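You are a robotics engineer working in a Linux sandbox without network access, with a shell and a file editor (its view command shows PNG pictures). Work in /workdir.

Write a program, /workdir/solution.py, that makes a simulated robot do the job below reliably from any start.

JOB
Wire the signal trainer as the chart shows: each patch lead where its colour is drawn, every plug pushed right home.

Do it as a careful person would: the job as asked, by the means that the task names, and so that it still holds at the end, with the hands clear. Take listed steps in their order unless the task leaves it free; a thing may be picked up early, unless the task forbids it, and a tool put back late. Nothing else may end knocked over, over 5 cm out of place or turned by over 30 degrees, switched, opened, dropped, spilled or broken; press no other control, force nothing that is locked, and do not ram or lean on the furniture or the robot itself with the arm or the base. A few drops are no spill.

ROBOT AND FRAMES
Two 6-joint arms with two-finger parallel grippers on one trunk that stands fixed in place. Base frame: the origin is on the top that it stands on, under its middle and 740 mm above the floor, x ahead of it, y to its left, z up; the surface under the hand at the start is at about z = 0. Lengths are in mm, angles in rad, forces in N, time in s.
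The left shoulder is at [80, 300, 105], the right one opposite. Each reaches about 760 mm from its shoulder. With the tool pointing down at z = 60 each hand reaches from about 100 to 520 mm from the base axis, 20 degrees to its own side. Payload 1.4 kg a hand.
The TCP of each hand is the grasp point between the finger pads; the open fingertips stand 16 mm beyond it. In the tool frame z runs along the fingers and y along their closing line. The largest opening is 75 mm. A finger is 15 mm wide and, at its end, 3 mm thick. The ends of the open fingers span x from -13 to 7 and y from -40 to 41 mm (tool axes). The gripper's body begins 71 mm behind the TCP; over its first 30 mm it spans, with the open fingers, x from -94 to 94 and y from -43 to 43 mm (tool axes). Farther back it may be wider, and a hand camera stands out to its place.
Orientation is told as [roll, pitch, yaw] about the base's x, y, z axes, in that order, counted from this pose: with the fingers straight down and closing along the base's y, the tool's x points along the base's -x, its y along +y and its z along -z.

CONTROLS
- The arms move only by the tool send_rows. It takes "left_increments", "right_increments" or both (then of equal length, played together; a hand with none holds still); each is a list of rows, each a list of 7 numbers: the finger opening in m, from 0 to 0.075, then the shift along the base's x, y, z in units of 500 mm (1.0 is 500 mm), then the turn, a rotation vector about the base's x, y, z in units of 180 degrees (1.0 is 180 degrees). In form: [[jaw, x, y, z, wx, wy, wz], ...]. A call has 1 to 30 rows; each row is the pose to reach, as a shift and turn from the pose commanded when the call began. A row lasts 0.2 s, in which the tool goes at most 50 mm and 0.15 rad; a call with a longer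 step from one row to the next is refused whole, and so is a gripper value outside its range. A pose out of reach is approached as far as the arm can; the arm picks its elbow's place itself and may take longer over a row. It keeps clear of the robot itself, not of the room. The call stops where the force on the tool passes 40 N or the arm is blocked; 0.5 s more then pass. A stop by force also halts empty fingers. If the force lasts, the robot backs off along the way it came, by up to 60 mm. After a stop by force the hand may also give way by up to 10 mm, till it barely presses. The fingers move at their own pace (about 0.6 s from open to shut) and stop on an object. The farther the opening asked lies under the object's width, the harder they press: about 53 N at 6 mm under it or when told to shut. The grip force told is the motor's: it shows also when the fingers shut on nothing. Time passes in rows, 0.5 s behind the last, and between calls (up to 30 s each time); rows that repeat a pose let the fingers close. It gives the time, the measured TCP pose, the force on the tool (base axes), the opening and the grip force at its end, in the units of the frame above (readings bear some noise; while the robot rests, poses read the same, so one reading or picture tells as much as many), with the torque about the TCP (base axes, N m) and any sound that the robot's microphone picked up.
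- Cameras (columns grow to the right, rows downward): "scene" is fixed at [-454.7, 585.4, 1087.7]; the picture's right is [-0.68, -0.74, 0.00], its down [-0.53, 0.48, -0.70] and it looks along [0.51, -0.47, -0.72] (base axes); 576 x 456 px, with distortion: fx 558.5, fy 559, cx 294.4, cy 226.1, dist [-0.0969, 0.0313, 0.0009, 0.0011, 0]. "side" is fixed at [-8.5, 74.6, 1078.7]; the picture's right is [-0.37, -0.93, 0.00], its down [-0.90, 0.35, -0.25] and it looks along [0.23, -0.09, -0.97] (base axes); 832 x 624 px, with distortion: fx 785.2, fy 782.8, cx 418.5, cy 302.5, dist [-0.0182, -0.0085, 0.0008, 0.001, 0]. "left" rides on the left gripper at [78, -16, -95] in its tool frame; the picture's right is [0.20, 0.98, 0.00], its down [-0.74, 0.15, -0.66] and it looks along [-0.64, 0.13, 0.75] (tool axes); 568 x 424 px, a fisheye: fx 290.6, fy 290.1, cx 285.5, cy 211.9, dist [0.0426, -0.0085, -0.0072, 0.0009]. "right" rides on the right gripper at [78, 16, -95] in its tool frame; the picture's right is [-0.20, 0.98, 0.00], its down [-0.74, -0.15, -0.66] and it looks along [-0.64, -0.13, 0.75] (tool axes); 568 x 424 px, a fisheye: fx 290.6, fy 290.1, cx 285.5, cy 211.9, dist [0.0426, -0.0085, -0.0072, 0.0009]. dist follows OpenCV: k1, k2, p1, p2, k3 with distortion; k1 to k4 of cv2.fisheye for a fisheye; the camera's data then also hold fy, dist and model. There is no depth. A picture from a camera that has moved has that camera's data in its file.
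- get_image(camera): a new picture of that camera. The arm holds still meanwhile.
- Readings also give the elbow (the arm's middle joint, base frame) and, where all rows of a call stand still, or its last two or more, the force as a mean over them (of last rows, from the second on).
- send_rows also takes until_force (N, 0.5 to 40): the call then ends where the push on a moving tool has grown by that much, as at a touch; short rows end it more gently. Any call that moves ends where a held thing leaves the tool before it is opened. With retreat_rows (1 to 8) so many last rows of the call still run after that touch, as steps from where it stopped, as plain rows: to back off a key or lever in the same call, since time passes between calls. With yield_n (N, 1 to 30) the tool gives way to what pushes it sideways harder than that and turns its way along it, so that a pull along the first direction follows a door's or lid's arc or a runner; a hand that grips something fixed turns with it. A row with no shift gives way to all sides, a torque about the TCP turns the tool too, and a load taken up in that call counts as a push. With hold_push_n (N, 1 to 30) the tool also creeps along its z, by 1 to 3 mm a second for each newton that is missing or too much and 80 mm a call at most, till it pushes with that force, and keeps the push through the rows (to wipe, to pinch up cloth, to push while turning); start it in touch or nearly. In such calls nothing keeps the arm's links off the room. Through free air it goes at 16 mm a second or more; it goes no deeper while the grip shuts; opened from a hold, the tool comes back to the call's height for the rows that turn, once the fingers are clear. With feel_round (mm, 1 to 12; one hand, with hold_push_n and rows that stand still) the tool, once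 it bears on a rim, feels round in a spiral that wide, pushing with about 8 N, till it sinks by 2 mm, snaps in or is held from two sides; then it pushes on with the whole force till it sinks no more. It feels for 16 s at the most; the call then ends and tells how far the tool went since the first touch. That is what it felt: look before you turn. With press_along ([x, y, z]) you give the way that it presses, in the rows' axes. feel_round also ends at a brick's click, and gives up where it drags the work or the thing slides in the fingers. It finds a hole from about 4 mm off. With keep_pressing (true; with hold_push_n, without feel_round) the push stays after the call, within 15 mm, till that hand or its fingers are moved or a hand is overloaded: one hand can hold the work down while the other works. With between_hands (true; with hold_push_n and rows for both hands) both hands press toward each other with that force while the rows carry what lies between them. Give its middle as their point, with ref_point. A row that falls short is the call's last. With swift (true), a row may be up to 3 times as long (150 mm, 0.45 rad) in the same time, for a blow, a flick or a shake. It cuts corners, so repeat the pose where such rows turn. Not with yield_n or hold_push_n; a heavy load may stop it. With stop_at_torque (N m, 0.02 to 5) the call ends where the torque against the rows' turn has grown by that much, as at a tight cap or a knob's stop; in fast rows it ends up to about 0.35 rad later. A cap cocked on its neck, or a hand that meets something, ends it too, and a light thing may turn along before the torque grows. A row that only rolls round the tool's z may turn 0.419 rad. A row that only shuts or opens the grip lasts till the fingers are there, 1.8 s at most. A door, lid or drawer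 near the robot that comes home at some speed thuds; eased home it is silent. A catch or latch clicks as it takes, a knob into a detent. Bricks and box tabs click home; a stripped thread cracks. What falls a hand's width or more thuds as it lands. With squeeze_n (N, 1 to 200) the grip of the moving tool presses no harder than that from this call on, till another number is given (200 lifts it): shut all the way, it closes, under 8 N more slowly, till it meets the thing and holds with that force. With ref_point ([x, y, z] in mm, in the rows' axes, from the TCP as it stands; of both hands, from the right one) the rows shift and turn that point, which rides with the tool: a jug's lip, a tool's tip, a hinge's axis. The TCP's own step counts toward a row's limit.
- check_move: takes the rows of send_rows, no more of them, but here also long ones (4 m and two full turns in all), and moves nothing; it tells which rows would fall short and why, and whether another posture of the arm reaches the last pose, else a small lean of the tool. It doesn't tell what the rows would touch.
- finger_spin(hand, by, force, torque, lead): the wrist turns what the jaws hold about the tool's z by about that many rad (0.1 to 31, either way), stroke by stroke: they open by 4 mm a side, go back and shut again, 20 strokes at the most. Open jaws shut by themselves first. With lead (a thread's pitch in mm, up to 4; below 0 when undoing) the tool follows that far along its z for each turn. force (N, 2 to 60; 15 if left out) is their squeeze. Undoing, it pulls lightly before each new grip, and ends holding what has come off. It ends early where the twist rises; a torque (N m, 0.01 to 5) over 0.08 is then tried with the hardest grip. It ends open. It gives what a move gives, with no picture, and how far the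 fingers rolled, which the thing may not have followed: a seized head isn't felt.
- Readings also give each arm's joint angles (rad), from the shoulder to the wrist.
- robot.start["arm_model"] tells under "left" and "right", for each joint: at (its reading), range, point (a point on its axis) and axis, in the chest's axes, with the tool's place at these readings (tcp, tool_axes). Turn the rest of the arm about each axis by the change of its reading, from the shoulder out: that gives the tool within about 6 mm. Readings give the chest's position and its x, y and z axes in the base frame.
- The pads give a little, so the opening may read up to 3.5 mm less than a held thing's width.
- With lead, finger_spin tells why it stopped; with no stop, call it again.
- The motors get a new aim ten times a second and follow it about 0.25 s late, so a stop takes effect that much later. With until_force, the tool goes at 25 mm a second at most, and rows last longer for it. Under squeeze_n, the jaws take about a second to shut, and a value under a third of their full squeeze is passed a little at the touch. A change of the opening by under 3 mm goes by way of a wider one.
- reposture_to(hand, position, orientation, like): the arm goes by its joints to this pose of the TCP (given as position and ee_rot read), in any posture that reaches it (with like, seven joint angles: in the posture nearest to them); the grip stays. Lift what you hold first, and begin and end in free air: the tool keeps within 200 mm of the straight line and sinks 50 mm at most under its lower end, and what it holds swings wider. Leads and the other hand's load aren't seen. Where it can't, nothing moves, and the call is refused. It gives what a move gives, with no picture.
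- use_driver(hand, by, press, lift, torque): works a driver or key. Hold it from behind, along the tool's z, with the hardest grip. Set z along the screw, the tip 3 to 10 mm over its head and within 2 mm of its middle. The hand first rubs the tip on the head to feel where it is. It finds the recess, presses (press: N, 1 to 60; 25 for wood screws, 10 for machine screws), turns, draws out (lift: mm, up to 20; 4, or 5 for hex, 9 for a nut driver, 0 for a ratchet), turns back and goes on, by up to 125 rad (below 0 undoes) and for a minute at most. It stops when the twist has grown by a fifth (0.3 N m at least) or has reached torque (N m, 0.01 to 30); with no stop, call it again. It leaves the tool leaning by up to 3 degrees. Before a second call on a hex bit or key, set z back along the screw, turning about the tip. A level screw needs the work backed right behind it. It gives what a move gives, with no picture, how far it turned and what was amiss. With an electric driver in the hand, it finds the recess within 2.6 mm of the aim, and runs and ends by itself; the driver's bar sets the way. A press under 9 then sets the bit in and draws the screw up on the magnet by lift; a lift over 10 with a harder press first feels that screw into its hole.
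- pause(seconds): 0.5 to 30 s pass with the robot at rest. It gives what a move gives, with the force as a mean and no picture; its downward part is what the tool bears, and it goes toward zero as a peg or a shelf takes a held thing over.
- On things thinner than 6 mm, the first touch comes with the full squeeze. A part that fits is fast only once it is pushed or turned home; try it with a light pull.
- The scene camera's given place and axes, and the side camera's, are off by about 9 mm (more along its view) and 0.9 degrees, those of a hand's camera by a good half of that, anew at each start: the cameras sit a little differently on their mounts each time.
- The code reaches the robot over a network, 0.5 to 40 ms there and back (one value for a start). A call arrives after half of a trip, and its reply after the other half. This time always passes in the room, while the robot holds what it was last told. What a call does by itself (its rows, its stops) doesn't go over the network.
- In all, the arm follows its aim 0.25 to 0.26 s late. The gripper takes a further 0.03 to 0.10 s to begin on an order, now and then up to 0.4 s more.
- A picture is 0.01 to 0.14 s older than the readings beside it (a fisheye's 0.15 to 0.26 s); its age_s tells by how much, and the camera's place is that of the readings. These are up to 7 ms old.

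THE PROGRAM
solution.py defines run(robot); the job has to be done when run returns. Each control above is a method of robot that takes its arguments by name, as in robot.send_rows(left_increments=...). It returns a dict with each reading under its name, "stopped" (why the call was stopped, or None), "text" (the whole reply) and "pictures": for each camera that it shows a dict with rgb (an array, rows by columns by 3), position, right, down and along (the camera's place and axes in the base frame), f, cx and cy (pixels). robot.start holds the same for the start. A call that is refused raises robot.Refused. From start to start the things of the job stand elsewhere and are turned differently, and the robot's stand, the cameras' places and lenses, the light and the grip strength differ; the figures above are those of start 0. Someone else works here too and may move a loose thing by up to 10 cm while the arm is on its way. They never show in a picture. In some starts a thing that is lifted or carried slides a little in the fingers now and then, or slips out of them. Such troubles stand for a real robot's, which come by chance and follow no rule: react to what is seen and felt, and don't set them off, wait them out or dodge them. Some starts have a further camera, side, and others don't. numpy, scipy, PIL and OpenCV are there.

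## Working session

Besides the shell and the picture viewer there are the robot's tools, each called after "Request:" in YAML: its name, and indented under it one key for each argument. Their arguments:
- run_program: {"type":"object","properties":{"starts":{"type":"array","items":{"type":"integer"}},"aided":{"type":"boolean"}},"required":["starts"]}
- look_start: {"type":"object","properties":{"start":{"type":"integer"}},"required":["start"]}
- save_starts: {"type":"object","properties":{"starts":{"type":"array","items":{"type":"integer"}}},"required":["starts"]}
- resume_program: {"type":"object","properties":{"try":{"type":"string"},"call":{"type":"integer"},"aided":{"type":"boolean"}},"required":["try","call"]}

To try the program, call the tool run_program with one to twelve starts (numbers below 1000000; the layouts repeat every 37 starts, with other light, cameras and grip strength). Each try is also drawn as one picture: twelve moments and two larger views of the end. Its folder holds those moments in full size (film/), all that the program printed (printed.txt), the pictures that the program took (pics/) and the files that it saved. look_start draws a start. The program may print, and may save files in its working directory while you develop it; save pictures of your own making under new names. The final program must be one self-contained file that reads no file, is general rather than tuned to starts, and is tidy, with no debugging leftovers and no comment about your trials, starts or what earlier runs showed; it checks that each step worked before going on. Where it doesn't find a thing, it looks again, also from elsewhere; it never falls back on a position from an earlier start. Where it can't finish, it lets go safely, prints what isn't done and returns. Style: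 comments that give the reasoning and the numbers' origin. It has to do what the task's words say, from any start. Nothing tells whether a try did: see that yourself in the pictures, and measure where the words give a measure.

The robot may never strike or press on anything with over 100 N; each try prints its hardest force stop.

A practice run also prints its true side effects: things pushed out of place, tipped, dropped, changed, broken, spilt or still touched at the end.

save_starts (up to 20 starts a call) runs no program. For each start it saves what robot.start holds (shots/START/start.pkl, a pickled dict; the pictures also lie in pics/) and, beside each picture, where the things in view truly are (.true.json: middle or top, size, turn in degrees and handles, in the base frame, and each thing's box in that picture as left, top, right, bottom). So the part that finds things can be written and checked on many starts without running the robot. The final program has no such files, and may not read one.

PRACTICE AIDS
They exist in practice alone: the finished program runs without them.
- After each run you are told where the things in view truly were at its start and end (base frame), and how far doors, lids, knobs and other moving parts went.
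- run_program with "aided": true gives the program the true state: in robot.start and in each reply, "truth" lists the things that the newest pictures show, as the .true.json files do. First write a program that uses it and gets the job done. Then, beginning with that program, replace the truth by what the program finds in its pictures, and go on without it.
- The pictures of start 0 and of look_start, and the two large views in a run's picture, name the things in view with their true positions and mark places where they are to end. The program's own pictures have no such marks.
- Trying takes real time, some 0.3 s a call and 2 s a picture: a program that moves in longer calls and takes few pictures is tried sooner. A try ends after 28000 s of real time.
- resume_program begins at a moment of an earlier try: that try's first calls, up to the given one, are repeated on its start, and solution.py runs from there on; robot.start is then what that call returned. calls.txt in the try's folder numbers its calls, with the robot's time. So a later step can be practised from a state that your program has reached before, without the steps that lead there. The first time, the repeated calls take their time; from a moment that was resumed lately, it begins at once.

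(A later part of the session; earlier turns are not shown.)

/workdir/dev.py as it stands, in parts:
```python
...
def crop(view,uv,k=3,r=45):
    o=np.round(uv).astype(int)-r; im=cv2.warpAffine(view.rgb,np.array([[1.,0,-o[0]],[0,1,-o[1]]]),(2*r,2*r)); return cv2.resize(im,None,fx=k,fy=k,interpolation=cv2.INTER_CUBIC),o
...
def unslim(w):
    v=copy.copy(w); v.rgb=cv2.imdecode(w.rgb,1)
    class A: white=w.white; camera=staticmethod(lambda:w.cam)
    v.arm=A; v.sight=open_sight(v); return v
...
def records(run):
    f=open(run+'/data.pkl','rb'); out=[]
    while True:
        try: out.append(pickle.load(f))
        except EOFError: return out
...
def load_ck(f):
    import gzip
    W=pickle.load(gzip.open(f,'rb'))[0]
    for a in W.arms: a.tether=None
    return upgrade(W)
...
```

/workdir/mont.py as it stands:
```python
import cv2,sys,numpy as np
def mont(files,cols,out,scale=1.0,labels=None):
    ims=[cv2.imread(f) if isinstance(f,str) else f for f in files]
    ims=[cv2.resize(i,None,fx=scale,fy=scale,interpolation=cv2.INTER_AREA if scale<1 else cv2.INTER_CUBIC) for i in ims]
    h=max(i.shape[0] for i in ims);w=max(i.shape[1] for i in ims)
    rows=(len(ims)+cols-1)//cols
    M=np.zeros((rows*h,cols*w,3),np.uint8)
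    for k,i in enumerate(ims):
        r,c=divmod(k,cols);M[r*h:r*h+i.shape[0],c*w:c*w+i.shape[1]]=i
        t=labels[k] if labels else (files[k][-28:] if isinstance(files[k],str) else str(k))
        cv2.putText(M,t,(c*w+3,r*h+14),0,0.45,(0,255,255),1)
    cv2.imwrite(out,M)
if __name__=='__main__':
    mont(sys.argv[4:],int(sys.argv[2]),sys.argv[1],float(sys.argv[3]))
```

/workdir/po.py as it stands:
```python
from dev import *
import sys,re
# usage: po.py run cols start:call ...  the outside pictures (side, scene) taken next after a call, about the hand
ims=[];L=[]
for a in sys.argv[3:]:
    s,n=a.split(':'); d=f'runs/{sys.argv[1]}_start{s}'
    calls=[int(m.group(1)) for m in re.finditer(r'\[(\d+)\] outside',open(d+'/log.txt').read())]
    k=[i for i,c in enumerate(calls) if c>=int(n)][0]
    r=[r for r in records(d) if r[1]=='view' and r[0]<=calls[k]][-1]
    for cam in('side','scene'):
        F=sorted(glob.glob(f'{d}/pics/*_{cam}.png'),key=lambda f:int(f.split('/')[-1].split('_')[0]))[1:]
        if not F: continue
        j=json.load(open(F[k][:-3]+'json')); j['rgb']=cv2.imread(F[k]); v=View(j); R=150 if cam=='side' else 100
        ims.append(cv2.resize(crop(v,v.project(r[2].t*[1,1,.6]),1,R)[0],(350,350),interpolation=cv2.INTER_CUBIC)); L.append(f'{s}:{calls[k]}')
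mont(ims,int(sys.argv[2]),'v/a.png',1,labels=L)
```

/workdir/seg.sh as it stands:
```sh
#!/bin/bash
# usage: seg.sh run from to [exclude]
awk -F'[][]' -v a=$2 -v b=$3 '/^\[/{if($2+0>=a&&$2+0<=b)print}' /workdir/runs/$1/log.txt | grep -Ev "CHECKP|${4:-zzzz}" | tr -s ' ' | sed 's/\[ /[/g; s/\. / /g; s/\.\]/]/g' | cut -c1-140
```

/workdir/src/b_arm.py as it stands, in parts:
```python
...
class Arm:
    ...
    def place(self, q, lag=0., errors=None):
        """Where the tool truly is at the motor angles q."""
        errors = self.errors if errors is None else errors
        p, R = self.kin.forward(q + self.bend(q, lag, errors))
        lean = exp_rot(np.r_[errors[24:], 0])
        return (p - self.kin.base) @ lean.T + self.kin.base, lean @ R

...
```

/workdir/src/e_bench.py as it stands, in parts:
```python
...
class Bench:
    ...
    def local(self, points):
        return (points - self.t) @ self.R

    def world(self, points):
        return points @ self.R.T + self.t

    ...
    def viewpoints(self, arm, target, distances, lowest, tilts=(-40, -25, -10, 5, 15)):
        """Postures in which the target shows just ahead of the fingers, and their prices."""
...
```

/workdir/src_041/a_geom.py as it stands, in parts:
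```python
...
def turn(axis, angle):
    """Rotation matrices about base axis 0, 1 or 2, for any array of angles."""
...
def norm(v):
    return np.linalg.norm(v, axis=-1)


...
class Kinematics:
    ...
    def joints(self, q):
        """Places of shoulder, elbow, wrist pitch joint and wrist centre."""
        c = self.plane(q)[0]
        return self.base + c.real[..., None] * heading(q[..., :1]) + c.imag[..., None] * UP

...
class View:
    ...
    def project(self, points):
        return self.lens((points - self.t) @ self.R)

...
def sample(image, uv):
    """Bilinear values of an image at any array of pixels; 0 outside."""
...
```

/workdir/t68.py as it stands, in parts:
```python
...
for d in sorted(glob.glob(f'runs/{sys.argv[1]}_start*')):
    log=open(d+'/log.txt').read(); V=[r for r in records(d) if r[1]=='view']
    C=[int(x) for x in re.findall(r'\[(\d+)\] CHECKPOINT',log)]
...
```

```bash
cd /workdir && ./seg.sh 044_start58 795 1235 "rises\|press\|peck\|pivot \|down\|sight\|pull\|stroke" | grep -Ev "rises|press|peck|pivot |down|sight|pull|stroke" | head -120; python3 po.py 044 4 58:951 58:1108 58:1130 58:1194 58:1486 58:1504
```

```text
[797] plugs white q0.84! [-142 -173 6] -80 q0.38 [-146 -161 7] -58 d-1 r12
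[797] plans left M 2.9/4.4 right P 3.7/4.9
[797] travel right way 0 0 to [-121.8 -330.3 224.3]
[800] travel left way 165 0 to [-188.9 -151.9 85.3]
[810] plugs white q0.76! [-135 -181 6] -81 q0.42 [-130 -122 9] -149 d-10 r10
[810] plans left M 13.0/32.6
[810] == MOVE white right cost 3.28 10.46 at [-135.2 -180.5 6.5] to [-111 -248.4 6 ] open 20 along -19.0
[810] travel left way 165 0 to [24.8 324.9 217.2]
[819] travel right way 0 0 to [-137.4 -165.5 46.7]
[824] over it [-5.8 0.9 1.7] q 0.73 of 0.76
[829] got 11.6 21.5
[829] travel right way 0 0 to [-113.3 -233.4 34.7]
[834] plans left M 0.9/3.5 right P 2.5/5.0
[834] travel right way 0 0 to [-121.8 -330.3 224.3]
[838] travel left way 165 0 to [-110.8 -238.5 59.6]
[849] plugs white q0.78! [-116 -222 5] -78
[849] plans left M 0.0/1.7
[849] == PLAN white 5 left cost 0.0 1.7 slant -54.68 at [-115.9 -222.3 5.3] open 28.0 roll 0.0
[849] travel left way 0 0 to [-118.3 -210.5 47.1]
[851] over it [-2.5 -4.8 5.3] q 0.64 of 0.78
[856] gripped [-0.7 -1.5 2.6] 11.9 5.5
[858] taken [-3.1 -0 16.5] -55 truth [1.9 3.4 13.9] -48
[858] travel left way 110 0 to [-166.4 -94.5 65.9]
[868] pivoted at [-140.6 -94.5 89 ] wound, spare [-163.9 102.3]
[869] held [9.2 0 14 ] 24 -> [8.8 0.3 13.6] 30 sc 11 far 18@-46 w 11.9 truth [1.2 -2.5 15.9] -50
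[870] travel left way 170 0 to [-0.3 -53.4 117.2]
[875] hover [1.7 2.4 -7.1] side 87.21 wound, spare [94.8 179 ]
[876] held [8.8 0.3 13.6] 30 -> [8.8 0.3 13.6] 30 sc 6 far 12@-32 w 11.0 truth [-9.6 7.9 17.7] 106
[885] held [9.9 -0 10.7] 30 -> [9.9 -0 10.7] 30 sc 8 far 12@-32 w 11.0 truth [-0.5 7.6 14.1] -49
[893] held [7.2 0.8 18 ] 30 -> [7.2 0.8 18 ] 30 sc -12 far 19@-50 w 11.0 truth [-1.2 7.8 13.4] -49
[908] STUCK (np.float64(58.0), 75)
[912] sway 16.9
[914] SETBACK the plug gave way in the fingers
[916] outside
[917] travel left way 170 0 to [-123 -214.9 56.7]
[925] travel left way 165 0 to [-54.7 17.3 171.3]
[931] trainer [-0.4 -0.5 0 ] [0]
[931] travel left way 165 0 to [24.8 324.9 217.2]
[936] travel right way 0 0 to [-124.4 -249.2 142 ]
[939] plugs white q0.75 [-125 -186 9] -56 d6 r12 q0.39 [-142 -118 7] -101 d3 r6
[939] plans left P 11.3/13.7 left M 5.5/8.0 right P 5.6/8.0 right M 5.3/8.6
[939] travel right way 0 0 to [-121.9 -213.5 97.8]
[942] plugs white q0.72 [-126 -186 9] -54 d14 r-5
[942] plans left P 13.2/19.0 left M 5.2/10.7 right P 5.6/8.3 right M 4.4/6.4
[942] travel right way 0 0 to [-128 -219.4 51.5]
[946] plugs white q0.85! [-126 -188 10] -55
[946] plans left P 7.5/12.2 left M 2.7/7.4 right P 3.8/5.8
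[946] == PLAN white 5 right cost 3.83 5.82 slant 64.63 at [-125.9 -187.9 10 ] open 28.0 roll -9.95
[946] travel right way 140 0 to [-133.3 -181.7 47.9]
[950] STOP stopped in row 10 (right hand): the arm was blocked (forearm on something outsid
[950] == SNAG 2 5 stopped in row 10 (right hand): the arm was blocked (forearm on something outside); the commanded pose is now the measured
[952] outside
[953] == UNHOOK 0
[953] travel right way 165 0 to [-100.5 -110.3 150 ]
[958] travel right way 165 0 to [-133.3 -181.7 47.9]
[963] over it [0.8 1.5 -2 ] q 0.67 of 0.85
[968] gripped [1.8 3 0.6] 11.6 7.4
[970] taken [5.5 0 11.1] 65 truth [3.4 0.6 14.6] 66
[970] travel right way 110 0 to [-58.4 -181.8 61.3]
[981] pivoted at [-58.4 -148.6 84.1] wound, spare [179.9 78.1]
[982] held [-0.9 0 16.5] 16 -> [-0.8 -0.2 14.3] 7 sc 6 far 6@5 w 11.9 truth [-8.3 0.8 22.5] 28
[983] travel right way 170 0 to [-1.4 -54.6 115.1]
[988] hover [-4.4 -0.6 7.4] side -121.07 wound, spare [140.9 140.1]
[989] held [-0.8 -0.2 14.3] 7 -> [-0.8 -0.2 14.3] 7 sc 4 far 10@32 w 11.0 truth [-5.3 -5.3 21.9] 28
[1000] held [-2.4 -0.6 17.4] 7 -> [-2.4 -0.6 17.4] 7 sc 2 far 2@6 w 11.0 truth [-2.5 -5.1 21.9] -13
[1007] held [-3 -0.7 18.6] 7 -> [-3 -0.7 18.6] 7 sc 2 far 2@10 w 11.0 truth [-2.6 -4.6 21.4] -14
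[1012] == STIR 20
[1018] held [-3.5 -0.9 19.6] 7 -> [-3.5 -0.9 19.6] 7 sc 7 far 5@8 w 11.0 truth [-2.3 -5.5 22.1] -12
[1026] held [-3.5 -0.9 19.6] 7 -> [-3.5 -0.9 19.6] 7 sc 10 far 14@20 w 11.0 truth [-6.1 -4 21.8] 28
[1026] no print
[1034] held [-3.5 -0.9 19.6] 7 -> [-3.5 -0.9 19.6] 7 sc -1 far 7@18 w 11.0 truth [-5.7 -5.2 22.1] 28
[1034] no print
[1044] held [-3.5 -0.9 19.6] 7 -> [-3.5 -0.9 19.6] 7 sc -8 far -2@16 w 11.0 truth [-5.7 -4 22.6] 28
[1054] == STIR 30
[1060] held [-1.5 -0.3 15.6] 7 -> [-1.5 -0.3 15.6] 7 sc -2 far -2@4 w 11.0 truth [-3.9 -4.3 21.7] -13
[1071] held [-3.5 -0.9 19.5] 7 -> [-3.5 -0.9 19.5] 7 sc -0 far 3@21 w 11.0 truth [-6.1 -4 22.4] 28
[1071] no print
[1079] held [-3.6 -0.9 19.8] 7 -> [-3.6 -0.9 19.8] 7 sc -2 far 12@20 w 11.0 truth [-2.7 -3.8 21.4] -14
[1086] held [-3.4 -0.8 19.3] 7 -> [-3.4 -0.8 19.3] 7 sc -5 far 5@21 w 11.0 truth [-3 -4.6 21.7] -12
[1095] == STIR 40
[1100] SETBACK the plug did not go into socket OUT 3
[1102] outside
[1103] travel right way 135 0 to [-131.9 -180.1 48.3]
[1107] STOP stopped in row 5 (right hand): the arm was blocked (forearm on something outside
[1107] == SNAG 2 5 stopped in row 5 (right hand): the arm was blocked (forearm on something outside); the commanded pose is now the measured
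[1109] outside
[1110] travel right way 135 0 to [-227 -56.5 53 ]
[1116] travel right way 165 0 to [-64.5 -73.6 190.1]
[1121] trainer [-0.5 0.4 -0 ] [0]
[1121] travel right way 165 0 to [-215.1 -60.9 142 ]
[1126] plugs white q0.68 [-171 -80 6] 17 q0.45 [-71 191 9] 39 d12 r18 q0.40 [-136 -85 7] 149 d-1 r5 q0.38 [-14 186 10] 20 d17 r3
[1126] plans left P 4.3/49.2 left M 2.3/6.6 right P 4.6/8.0 right M 1.8/4.3
[1126] travel right way 0 0 to [-197.9 -82.4 95.7]
[1128] plugs white q0.65 [-169 -79 7] 17 q0.48 [-190 -79 7] -164 d-3 r-6 q0.47 [-147 -78 7] 171 d-1 r-10
[1128] plans left P 5.4/13.3 left M 3.0/10.7 right P 7.3/12.8 right M 3.6/6.9
[1128] travel right way 0 0 to [-214.1 -99.6 85.8]
[1129] STOP stopped in row 4 (right hand): the arm was blocked (forearm on something outside
[1129] == SNAG 1 1 stopped in row 4 (right hand): the arm was blocked (forearm on something outside); the commanded pose is now the measured
[1131] outside
[1132] travel right way 0 0 to [-189.6 -59.4 68.5]
[1135] plugs white q0.55! [-171 -79 9] -164 d3 r6 q0.43! [-190 -82 7] -5 q0.47 [-151 -65 9] -124 d14 r-5
[1135] plans left P 2.1/20.9 left M 1.4/20.0 right P 2.1/16.9 right M 1.0/15.8
[1135] == PLAN white 5 right cost 1.03 15.78 slant -57.27 at [-189.6 -82.1 7.1] open 28.0 roll -9.95
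[1135] travel right way 0 0 to [-201.3 -79 48.4]
[1138] over it [-0.8 2.6 8.6] q 0.58 of 0.43
[1143] gripped [1 2.3 -0.3] 9.0 4.9
[1143] SETBACK the plug was not gripped by its sides
[1145] outside
[1148] travel right way 165 0 to [-118.6 -20.2 190.1]
[1153] trainer [-1.2 0.6 0.2] [0]
[1153] == REHANG white
[1153] travel right way 165 0 to [-22.3 -55.4 160 ]
[1156] travel right way 165 0 to [-94.1 -104.6 184.7]
[1159] travel right way 165 0 to [-4.7 -135.2 163.2]
[1162] travel right way 165 0 to [-148.7 -88.7 163.2]
[1166] travel right way 165 0 to [-69.2 -7.1 163.2]
[1169] == EXAMINED 5 {5: (0, [6.5], 'y77'), 12: (9, [0.5, 0.75], 'r50')}
[1169] travel right way 165 0 to [-68.8 -78.3 120.9]
[1174] about it [0.2 0.7 0.3] [-1 0.9 3.9]
[1175] gripped it 11.0
```

View /workdir/v/a.png

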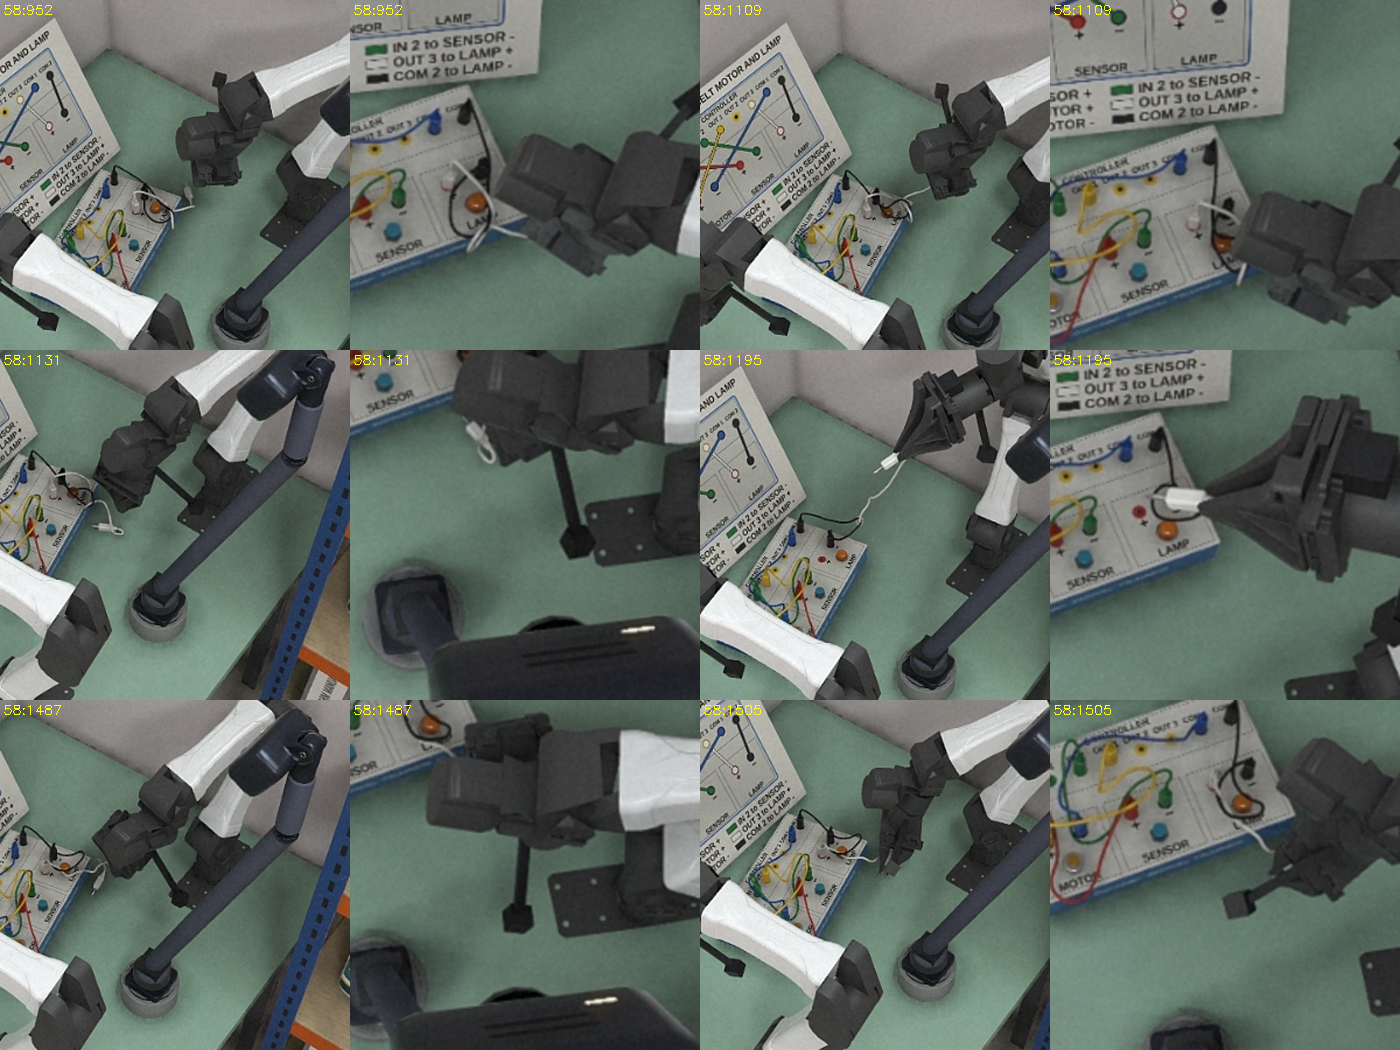

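```bash
cd /workdir && grep -H "STOP.*outside" runs/0[34]*/log.txt | sed 's/runs\///; s/\/log.txt//' | cut -c1-130 | head -30; sed -n 1,5p runs/044_start58/calls.txt | cut -c1-300; grep -E "^ *(949|950|1129) " runs/044_start58/calls.txt | cut -c1-600; sed -n '/^class Kinematics/,$p' src/a_geom.py
```

```text
037_start0:[387]    STOP stopped in row 2 (left hand): the arm was blocked (hand on something outside); t
037_start0:[1892]    STOP stopped in row 3 (left hand): the arm was blocked (hand on something outside); t
037_start11:[1218]    STOP stopped in row 5 (right hand): the arm was blocked (forearm on something outside
041_start1:[774]    STOP stopped in row 4 (right hand): the arm was blocked (hand on something outside); 
041_start1:[818]    STOP stopped in row 4 (right hand): the arm was blocked (hand on something outside); 
041_start1:[889]    STOP stopped in row 4 (right hand): the arm was blocked (hand on something outside); 
044_start58:[1107]    STOP stopped in row 5 (right hand): the arm was blocked (forearm on something outside
044_start58:[1129]    STOP stopped in row 4 (right hand): the arm was blocked (forearm on something outside
044_start58:[1489]    STOP stopped in row 3 (right hand): the arm was blocked (forearm on something outside
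044_start58:[1503]    STOP stopped in row 4 (right hand): the arm was blocked (forearm on something outside
1 4.0 s send_rows
2 4.0 s get_image
3 7.0 s send_rows
4 7.0 s get_image
5 12.2 s send_rows
949 1462.7 s send_rows
950 1465.0 s send_rows
1129 1767.3 s send_rows
class Kinematics:
    """Closed-form model of an arm: a yaw joint, three parallel pitch joints, two wrist joints."""
    USED = [0, 1, 3, 4, 5, 6]           # the third of the seven listed joints is fixed

    def __init__(self, start, hand):
        model, chest = start['arm_model'][hand], np.array(start['chest position'])
        at, self.range, points, axes = (np.array(model[k], float)[self.USED]
                                        for k in ('at', 'range', 'point', 'axis'))
        self.range[0] = np.sort(self.range[0] * np.sign(axes[0, 2]))    # the left yaw reads mirrored
        self.range[2, 0] = max(self.range[2, 0], .6)                    # a nearly stretched arm is limp
        # Turn the model to the posture with the upper arm upright and the tool straight down.
        chain = np.vstack([points, model['tcp']]) + chest
        change = np.array([0, 0, 1, 1, 1, 0]) * np.pi / 2 - at
        for i in range(5, -1, -1):
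            chain[i + 1:] = (chain[i + 1:] - chain[i]) @ exp_rot(unit(axes[i]) * change[i]).T + chain[i]
        self.base = chain[0] * [1, 1, 0]
        wrist = vec(chain[5, 0], self.base[1], chain[4, 2])
        self.wrist = DOWN @ (wrist - chain[6])
        # Links in the arm's plane, as complex numbers (outward + i * up).
        self.links = np.diff(np.vstack([self.base, chain[1:4], wrist]) @ [1, 0, 1j])

    def plane(self, q):
        pitch = np.cumsum(q[..., :4] * [0, 1, 1, 1], -1) - np.array([0, 0, .5, 1]) * np.pi
        return np.cumsum(self.links * np.exp(-1j * pitch), -1), pitch[..., 3]

    def joints(self, q):
        """Places of shoulder, elbow, wrist pitch joint and wrist centre."""
        c = self.plane(q)[0]
        return self.base + c.real[..., None] * heading(q[..., :1]) + c.imag[..., None] * UP

    def forward(self, q):
        R = (turn(2, q[..., 0]) @ turn(1, self.plane(q)[1]) @ turn(0, np.pi / 2 - q[..., 4])
             @ turn(2, -q[..., 5]) @ DOWN)
        return self.joints(q)[..., 3, :] - R @ self.wrist, R

    def inverse(self, p, R):
        w = p + R @ self.wrist - self.base
        yaw = bearing(w)
        M = turn(2, -yaw) @ R @ DOWN
        pitch = np.arctan2(M[..., 0, 2], M[..., 2, 2])
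        shoulder, upper, fore, last = self.links
        c = np.hypot(w[..., 0], w[..., 1]) + 1j * w[..., 2] - shoulder - last * np.exp(-1j * pitch)
        bend = np.arccos(np.clip((abs(c) ** 2 - abs(upper) ** 2 - abs(fore) ** 2)
                                 / (2 * abs(upper * fore)), -1, 1))
        lean = np.angle((abs(upper) + abs(fore) * np.exp(-1j * bend)) * upper / c)
        elbow = bend + np.angle(fore / upper) + np.pi / 2
        return vec(yaw, lean, elbow, pitch + np.pi - lean - elbow,
                   np.pi / 2 + np.arcsin(np.clip(M[..., 1, 2], -1, 1)),
                   -np.arctan2(M[..., 1, 0], M[..., 1, 1]))

    def margin(self, q):
        """Distance (rad) to the nearest joint limit."""
        return np.minimum(q - self.range[:, 0], self.range[:, 1] - q).min(-1)

    def limited(self, q):
        return np.clip(q, self.range[:, 0] + .03, self.range[:, 1] - .03)

    def jacobian(self, q, point):
        """Motion (m/rad) of a point of the tool for each joint."""
        p, R = self.forward(q + 1e-4 * np.eye(7, 6))
        moved = p + R @ point
        return (moved[:6] - moved[6]).T * 10

    def gravity(self, q):
        """Rough weight torques (N m), from lumped masses (kg) along a light arm."""
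        def energy(q):
            z = self.plane(q)[0].imag
            p, R = self.forward(q)
            return (z @ [.75, 1.25, .95, .4] + .7 * (p + R @ [-40, 0, -110])[..., 2]) * 9.81e-3
        e = energy(q[..., None, :] + 1e-4 * np.eye(7, 6))
        return (e[..., 6:] - e[..., :6]) / 1e-4


class View:
    """A picture with its lens and its place; the columns of R are right, down and along."""

    def __init__(self, picture, t=None, R=None):
        self.picture, self.rgb = picture, picture['rgb']
        self.t = np.array(picture['position'], float) if t is None else t
        self.R = R if R is not None else Rotation.from_matrix(
            np.array([picture[k] for k in ('right', 'down', 'along')]).T).as_matrix()
        self.focal = np.array([picture['f'], picture.get('fy', picture['f'])])
        self.centre = np.array([picture['cx'], picture['cy']])
        self.dist = np.array(picture.get('dist', np.zeros(5)), float)
        self.fisheye = picture.get('model') == 'fisheye'

    def at(self, t, R):
        view = copy.copy(self)
        view.t, view.R = t, R
        return view

    def within(self, t, R):
        """The same view, told in the frame that stands at (t, R)."""
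        return self.at(R.T @ (self.t - t), R.T @ self.R)

    def lens(self, c):
        """Pixels of points in camera axes; points far outside the lens's field land off the picture."""
        x, y, z = c[..., 0], c[..., 1], c[..., 2]
        r = np.hypot(x, y) + 1e-9
        angle = np.arctan2(r, z)
        if self.fisheye:
            gain = angle * np.polyval(np.r_[self.dist[3::-1], 1], angle * angle) / r
            flat = np.where((angle < 1.25)[..., None], c[..., :2] * gain[..., None], 9)
        else:
            k1, k2, p1, p2, k3 = self.dist
            x, y = x / np.maximum(z, 1), y / np.maximum(z, 1)
            r2 = x * x + y * y
            gain = 1 + r2 * (k1 + r2 * (k2 + r2 * k3))
            flat = np.where((angle < .85)[..., None],
                            vec(x * gain + 2 * p1 * x * y + p2 * (r2 + 2 * x * x),
                                y * gain + 2 * p2 * x * y + p1 * (r2 + 2 * y * y)), 9)
        return flat * self.focal + self.centre

    def project(self, points):
        return self.lens((points - self.t) @ self.R)

    def ray(self, uv):
        flat = (np.asarray(uv, float) - self.centre) / self.focal
        if self.fisheye:
            angle = r = norm(flat)
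            for _ in range(8):
                angle = r / np.polyval(np.r_[self.dist[3::-1], 1], np.minimum(angle, 1.25) ** 2)
            c = np.concatenate([unit(flat) * np.sin(angle)[..., None], np.cos(angle)[..., None]], -1)
        else:
            flat = cv2.undistortPoints(flat.reshape(-1, 1, 2), np.eye(3), self.dist).reshape(flat.shape)
            c = unit(vec(flat[..., 0], flat[..., 1], 1))
        return c @ self.R.T

    def on_plane(self, uv, z):
        ray = self.ray(uv)
        return self.t + ray * (z - self.t[2]) / ray[..., 2:]


def sample(image, uv):
    """Bilinear values of an image at any array of pixels; 0 outside."""
    flat = uv.reshape(-1, 2).astype(np.float32)
    n = len(flat)
    flat = np.pad(flat, ((0, -n % 1024), (0, 0))).reshape(-1, 1024, 2)
    values = cv2.remap(image, flat, None, cv2.INTER_LINEAR)
    return values.reshape((-1,) + image.shape[2:])[:n].reshape(uv.shape[:-1] + image.shape[2:])


def grid(x0, x1, y0, y1, step, z=0.):
    return vec(np.arange(x0, x1, step)[:, None], np.arange(y0, y1, step), z)
```

```bash
cd /workdir && ls runs/044_start58/pics | head -8; python3 -c "
import cv2,glob
F=sorted(glob.glob('runs/044_start58/pics/*_scene.png'),key=lambda f:int(f.split('/')[-1].split('_')[0]));print(F)
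G=sorted(glob.glob('runs/044_start58/pics/*_side.png'),key=lambda f:int(f.split('/')[-1].split('_')[0]));print(G)
from mont import mont
mont([cv2.resize(cv2.imread(f),(700,540)) for f in (F[2],G[2],F[5],G[5])],2,'v/a.png',1)
"
```

```text
000_left.json
000_left.png
000_right.json
000_right.png
000_scene.json
000_scene.png
000_side.json
000_side.png
['runs/044_start58/pics/000_scene.png', 'runs/044_start58/pics/720_scene.png', 'runs/044_start58/pics/764_scene.png', 'runs/044_start58/pics/976_scene.png', 'runs/044_start58/pics/1012_scene.png', 'runs/044_start58/pics/1165_scene.png', 'runs/044_start58/pics/1172_scene.png', 'runs/044_start58/pics/1194_scene.png', 'runs/044_start58/pics/1208_scene.png', 'runs/044_start58/pics/1248_scene.png', 'runs/044_start58/pics/1254_scene.png', 'runs/044_start58/pics/1258_scene.png', 'runs/044_start58/pics/1261_scene.png', 'runs/044_start58/pics/1447_scene.png', 'runs/044_start58/pics/1532_scene.png', 'runs/044_start58/pics/1553_scene.png', 'runs/044_start58/pics/1557_scene.png', 'runs/044_start58/pics/1571_scene.png', 'runs/044_start58/pics/1574_scene.png']
['runs/044_start58/pics/000_side.png', 'runs/044_start58/pics/719_side.png', 'runs/044_start58/pics/763_side.png', 'runs/044_start58/pics/975_side.png', 'runs/044_start58/pics/1011_side.png', 'runs/044_start58/pics/1164_side.png', 'runs/044_start58/pics/1171_side.png', 'runs/044_start58/pics/1193_side.png', 'runs/044_start58/pics/1207_side.png', 'runs/044_start58/pics/1247_side.png', 'runs/044_start58/pics/1253_side.png', 'runs/044_start58/pics/1257_side.png', 'runs/044_start58/pics/1260_side.png', 'runs/044_start58/pics/1446_side.png', 'runs/044_start58/pics/1531_side.png', 'runs/044_start58/pics/1552_side.png', 'runs/044_start58/pics/1556_side.png', 'runs/044_start58/pics/1570_side.png',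 'runs/044_start58/pics/1573_side.png']
```

View /workdir/v/a.png

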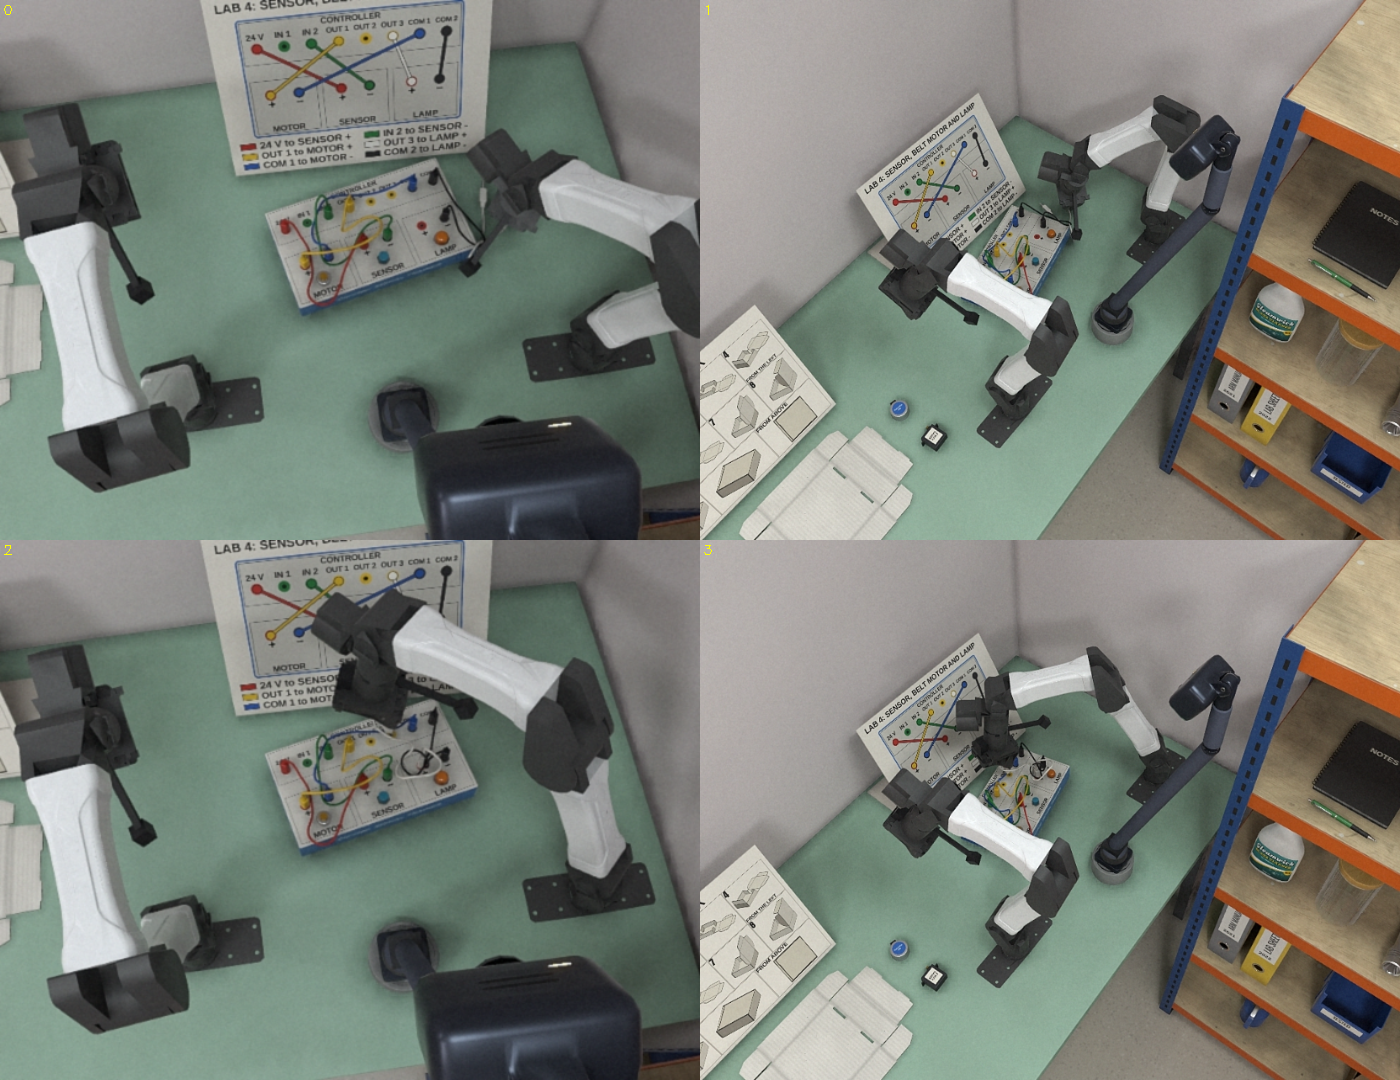

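```bash
cd /workdir && cat > t70.py <<'E'
from dev import *
import sys
for s in (37,39,42,47,53,55,58,40,46):
    F=sorted(glob.glob(f'runs/044_start{s}/ck_*.pkl'),key=lambda f:int(f.split('_')[-1][:-4]))
    W=load_ck(F[0]); b=W.bench
    print(s,'t',b.t,'yaw %.0f'%(b.yaw/DEG),[(np.round(n[:2],2).tolist(),round(o)) for n,o in b.edges],[a.kin.base for a in W.arms])
    R=[r for r in records(f'runs/044_start{s}') if r[1]=='view']
    for a in W.arms:
        Q=np.array([r[2].q for r in R if r[2].hand==a.hand])
        if len(Q):
            E=a.kin.joints(Q)[:,1]
            print('  ',a.hand,'elbow min',E.min(0),'max',E.max(0), [round((o-E@n).min()) for n,o in b.edges])
print(W.arms[1].kin.links, W.arms[1].kin.range)
E
python3 t70.py
```

```text
37 t [371.5 -48.4   0. ] yaw -0 [([1.0, -0.01], 697), ([-0.02, -1.0], 476)] [array([ 60.1, 299.9,   0. ]), array([  60.1, -300.1,    0. ])]
   left elbow min [ 12.9  95.3 282.4] max [214.8 360.1 369. ] [484, 574]
   right elbow min [ -46.8 -408.7  261. ] max [ 225.4 -108.   369. ] [469, 68]
39 t [393.9 -42.    0. ] yaw 8 [([0.92, 0.38], 682), ([-0.06, -1.0], 480)] [array([ 59.9, 299.9,   0. ]), array([  59.9, -300.1,    0. ])]
   left elbow min [ 13.4 147.6 292. ] max [227.8 353.2 369.1] [402, 633]
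   right elbow min [ -48.3 -388.   251.1] max [251.6 -93.4 369.1] [549, 90]
42 t [415.  -38.9   0. ] yaw 12 [([1.0, 0.02], 693), ([0.04, -1.0], 496)] [array([ 59.9, 300.1,   0. ]), array([  59.9, -299.9,    0. ])]
   left elbow min [ 15.4 115.8 301.3] max [229.1 311.1 368.9] [459, 606]
   right elbow min [ -23.8 -339.7  289.4] max [ 237.7 -103.1  368.7] [460, 152]
47 t [329.   10.8   0. ] yaw 4 [([1.0, 0.02], 646), ([0.01, -1.0], 446)] [array([ 60.2, 300. ,   0. ]), array([  60.2, -300. ,    0. ])]
   left elbow min [-43.7  69.1 250.9] max [213.8 381.9 369.1] [426, 514]
   right elbow min [ -43.9 -394.7  250.9] max [175.5 -74.2 369.1] [477, 51]
53 t [404.1 -44.8   0. ] yaw 1 [([0.98, 0.18], 593), ([0.01, -1.0], 489)] [array([ 59.9, 299.9,   0. ]), array([  59.9, -300.1,    0. ])]
   left elbow min [  5.8 165.8 307.1] max [202.  356.5 369.2] [357, 654]
   right elbow min [ -12.3 -359.5  247.5] max [239.5 -95.5 369.2] [420, 130]
55 t [420.7 -63.4   0. ] yaw -6 [([1.0, -0.02], 697), ([-0.02, -1.0], 479)] [array([ 60. , 299.9,   0. ]), array([  60. , -300.1,    0. ])]
   left elbow min [ 20.9 122.1 291.7] max [214.2 326.3 369.1] [487, 603]
   right elbow min [ -36.8 -341.2  236.8] max [219.  -97.3 369.1] [474, 138]
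58 t [337.   21.3   0. ] yaw 14 [([1.0, 0.03], 641), ([0.03, -1.0], 429)] [array([ 60.1, 300.1,   0. ]), array([  60.1, -299.9,    0. ])]
   left elbow min [-27.5  97.8 282.1] max [172.1 418.4 369. ] [464, 523]
   right elbow min [ -37.4 -373.2  302.8] max [ 211.5 -145.7  369. ] [438, 57]
40 t [ 370.1 -360.4    0. ] yaw 2 [([1.0, -0.02], 652), ([-0.02, -1.0], 778)] [array([ 60.1, 300. ,   0. ]), array([  60.1, -300. ,    0. ])]
   right elbow min [ -71.8 -465.2  264.7] max [ 248.1 -161.2  369.1] [394, 316]
46 t [ 469.  -344.4    0. ] yaw 0 [([1.0, 0.04], 737), ([-0.01, -1.0], 772)] [array([ 59.8, 300. ,   0. ]), array([  59.8, -300. ,    0. ])]
   right elbow min [ -35.8 -463.1  254.4] max [ 247. -150.  369.] [499, 310]
[ 20.+105.j   0.+264.j 245. +60.j  -0. -74.j] [[-2.6  3. ]
 [-1.5  2.1]
 [ 0.6  3.1]
 [-1.5  1.5]
 [ 0.   3.1]
 [-2.1  2.1]]
```

```bash
cd /workdir && cat > t71.py <<'E'
from dev import *
W=load_ck('runs/044_start58/ck_1153.pkl') if os.path.exists('runs/044_start58/ck_1153.pkl') else load_ck(sorted(glob.glob('runs/044_start58/ck_11*.pkl'))[0])
b=W.bench; arm=W.arms[1]; arm.jaw=28
R=[r for r in records('runs/044_start58') if r[1]=='view']
n,o=b.edges[1]
def el(q):
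    J=arm.kin.joints(q); pitch=q[1]+q[2]-np.pi/2
    c=J[1]+turn(2,q[0])@turn(1,pitch)@vec(0,0,60)
    return round(o-J[1]@n),round(o-c@n)
v=[r[2] for r in R if r[0]==1128][0]; print('from',v.q*1e3,el(v.q))
q,c=b.viewpoints(arm,b.world(vec(-169,-79,7)),(150,170,200),45)
p,_=arm.place(q); i=norm(b.local(p)-[-214.1,-99.6,85.8]).argmin(); print(b.local(p[i]),q[i]*1e3,el(q[i]))
g=q[i]; s=(np.array([98,288,199,154,40,236])*1e-3+PLAY)*np.sign(v.q-g); qq=g+s
print('blocked',qq*1e3,b.local(arm.place(qq)[0]),el(qq))
print(sorted((el(r[2].q),r[0]) for r in R if r[2].hand=='right')[:8])
for s in (47,37):
    W=load_ck(sorted(glob.glob(f'runs/044_start{s}/ck_*.pkl'))[0]); b=W.bench; arm=W.arms[1]; n,o=b.edges[1]
    print(sorted((el(r[2].q),r[0]) for r in records(f'runs/044_start{s}') if r[1]=='view' and r[2].hand=='right')[:8])
E
python3 t71.py
```

```text
from [1146.9 -368.7 2239.4 1019.3 1894.3  793.2] (60, 76)
[-214.1  -99.2   86.1] [1275.  -745.8 2540.4  798.5 1964.6  494.9] (-23, -10)
blocked [1168.  -442.8 2326.4  966.5 1910.6  742.9] [-204.3  -92.1   87.8] (43, 60)
[((57, 61), 1166), ((57, 65), 29), ((57, 73), 1414), ((60, 76), 1128), ((62, 75), 1494), ((65, 97), 970), ((66, 78), 107), ((68, 100), 963)]
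[((51, 53), 10), ((76, 79), 908), ((84, 87), 852), ((90, 97), 14), ((102, 114), 49), ((115, 121), 905), ((119, 121), 885), ((121, 133), 716)]
[((68, 69), 10), ((79, 78), 1108), ((88, 89), 96), ((89, 92), 942), ((122, 142), 48), ((123, 151), 1011), ((124, 149), 1004), ((131, 136), 12)]
```

```bash
cd /workdir && cat > t72.py <<'E'
from dev import *
import sys
run,s,cols=sys.argv[1],sys.argv[2],int(sys.argv[3]); P=np.array(eval(sys.argv[4]),float); a,b=int(sys.argv[5]),int(sys.argv[6]); N=int(sys.argv[7])
ims=[];L=[]
for r in records(f'runs/{run}_start{s}'):
    if r[1]=='view' and a<=r[0]<=b:
        v=unslim(r[2]); w=P@turn(2,r[4]).T+r[3]; uv=v.project(w)
        if sample(v.sight,uv[None])[0]>.5:
            d=norm(v.t-w); R=int(np.clip(290*60/d,30,110))
            ims.append((d,r[0],cv2.resize(crop(v,uv,1,R)[0],(280,280),interpolation=cv2.INTER_CUBIC)[...,::-1]))
ims=sorted(sorted(ims,key=lambda x:x[0])[:N],key=lambda x:x[1])
mont([i[2] for i in ims],cols,'v/a.png',1,labels=[str(i[1]) for i in ims])
E
python3 t72.py 044 46 5 "(-125,-128,50)" 640 1600 20; ./seg.sh 044_start46 628 650; grep -n "^CASE\|^KNOBS\|^TIP\|^HALF_BODY\|^COLLAR_H\|^PROUD" src/*.py
```

```text
[628] gripped [2 -0.8 -0.6] 11.9 7.9
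[630] taken [-3.1 0 6.8] -55
[630] travel right way 110 0 to [-167.6 -126 56.1]
[636] pivot 2 1.0 short 6.44 -0.41 11.9 8.2
[637] pivot 4 2.29 short -1.75 1.44 11.9 7.2
[638] pivot 6 1.94 short 3.32 2.73 11.9 7.9
[639] pivot 7 2.6 short 1.24 3.31 11.0 28.0
[640] pivot 8 2.85 short 6.44 5.22 11.0 27.8
[641] pivot 8 4.14 short 5.91 4.86 11.0 27.7
[642] pivot 8 5.32 short 5.55 4.86 11.0 27.7
[643] pivot 8 6.43 short 4.41 4.51 11.2 28.6
[644] pivot 8 7.31 short -15.95 -3.9 11.9 5.5
[645] pivoted at [-134.2 -126 81 ] wound, spare [-175.1 82.2]
[646] held [9.9 0 4.3] 29 -> [9.9 0 4.3] 29 sc 1 far 10@36 w 11.9
[646] travel right way 135 0 to [-112 -177.8 62.3]
[647] STOP stopped in row 5 (right hand): the held thing left the tool; the commanded pose 
[647] == SNAG 4 4 stopped in row 5 (right hand): the held thing left the tool; the commanded pose is now the measured one [-7 51 53 37 21 11
[649] outside
[650] SETBACK the right arm was held up on its way
src/c_panel.py:8:CASE = np.array([[-129., -143.5, 0.], [38.5, 143.5, TOP]])
src/c_panel.py:14:KNOBS = np.array([[-100., 95.], [-100., 0.], [-100., -95.]])    # motor, sensor and lamp, 25 mm high
src/d_plug.py:6:HALF_BODY = np.array([13., 6., 6.])
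src/d_plug.py:8:TIP = 30.
src/d_plug.py:182:COLLAR_HEIGHT = 1.3
src/d_plug.py:183:PROUD = 1.4                         # a plug that is home measures up to 1 mm, one on a cable 1.8 to 3.5
```

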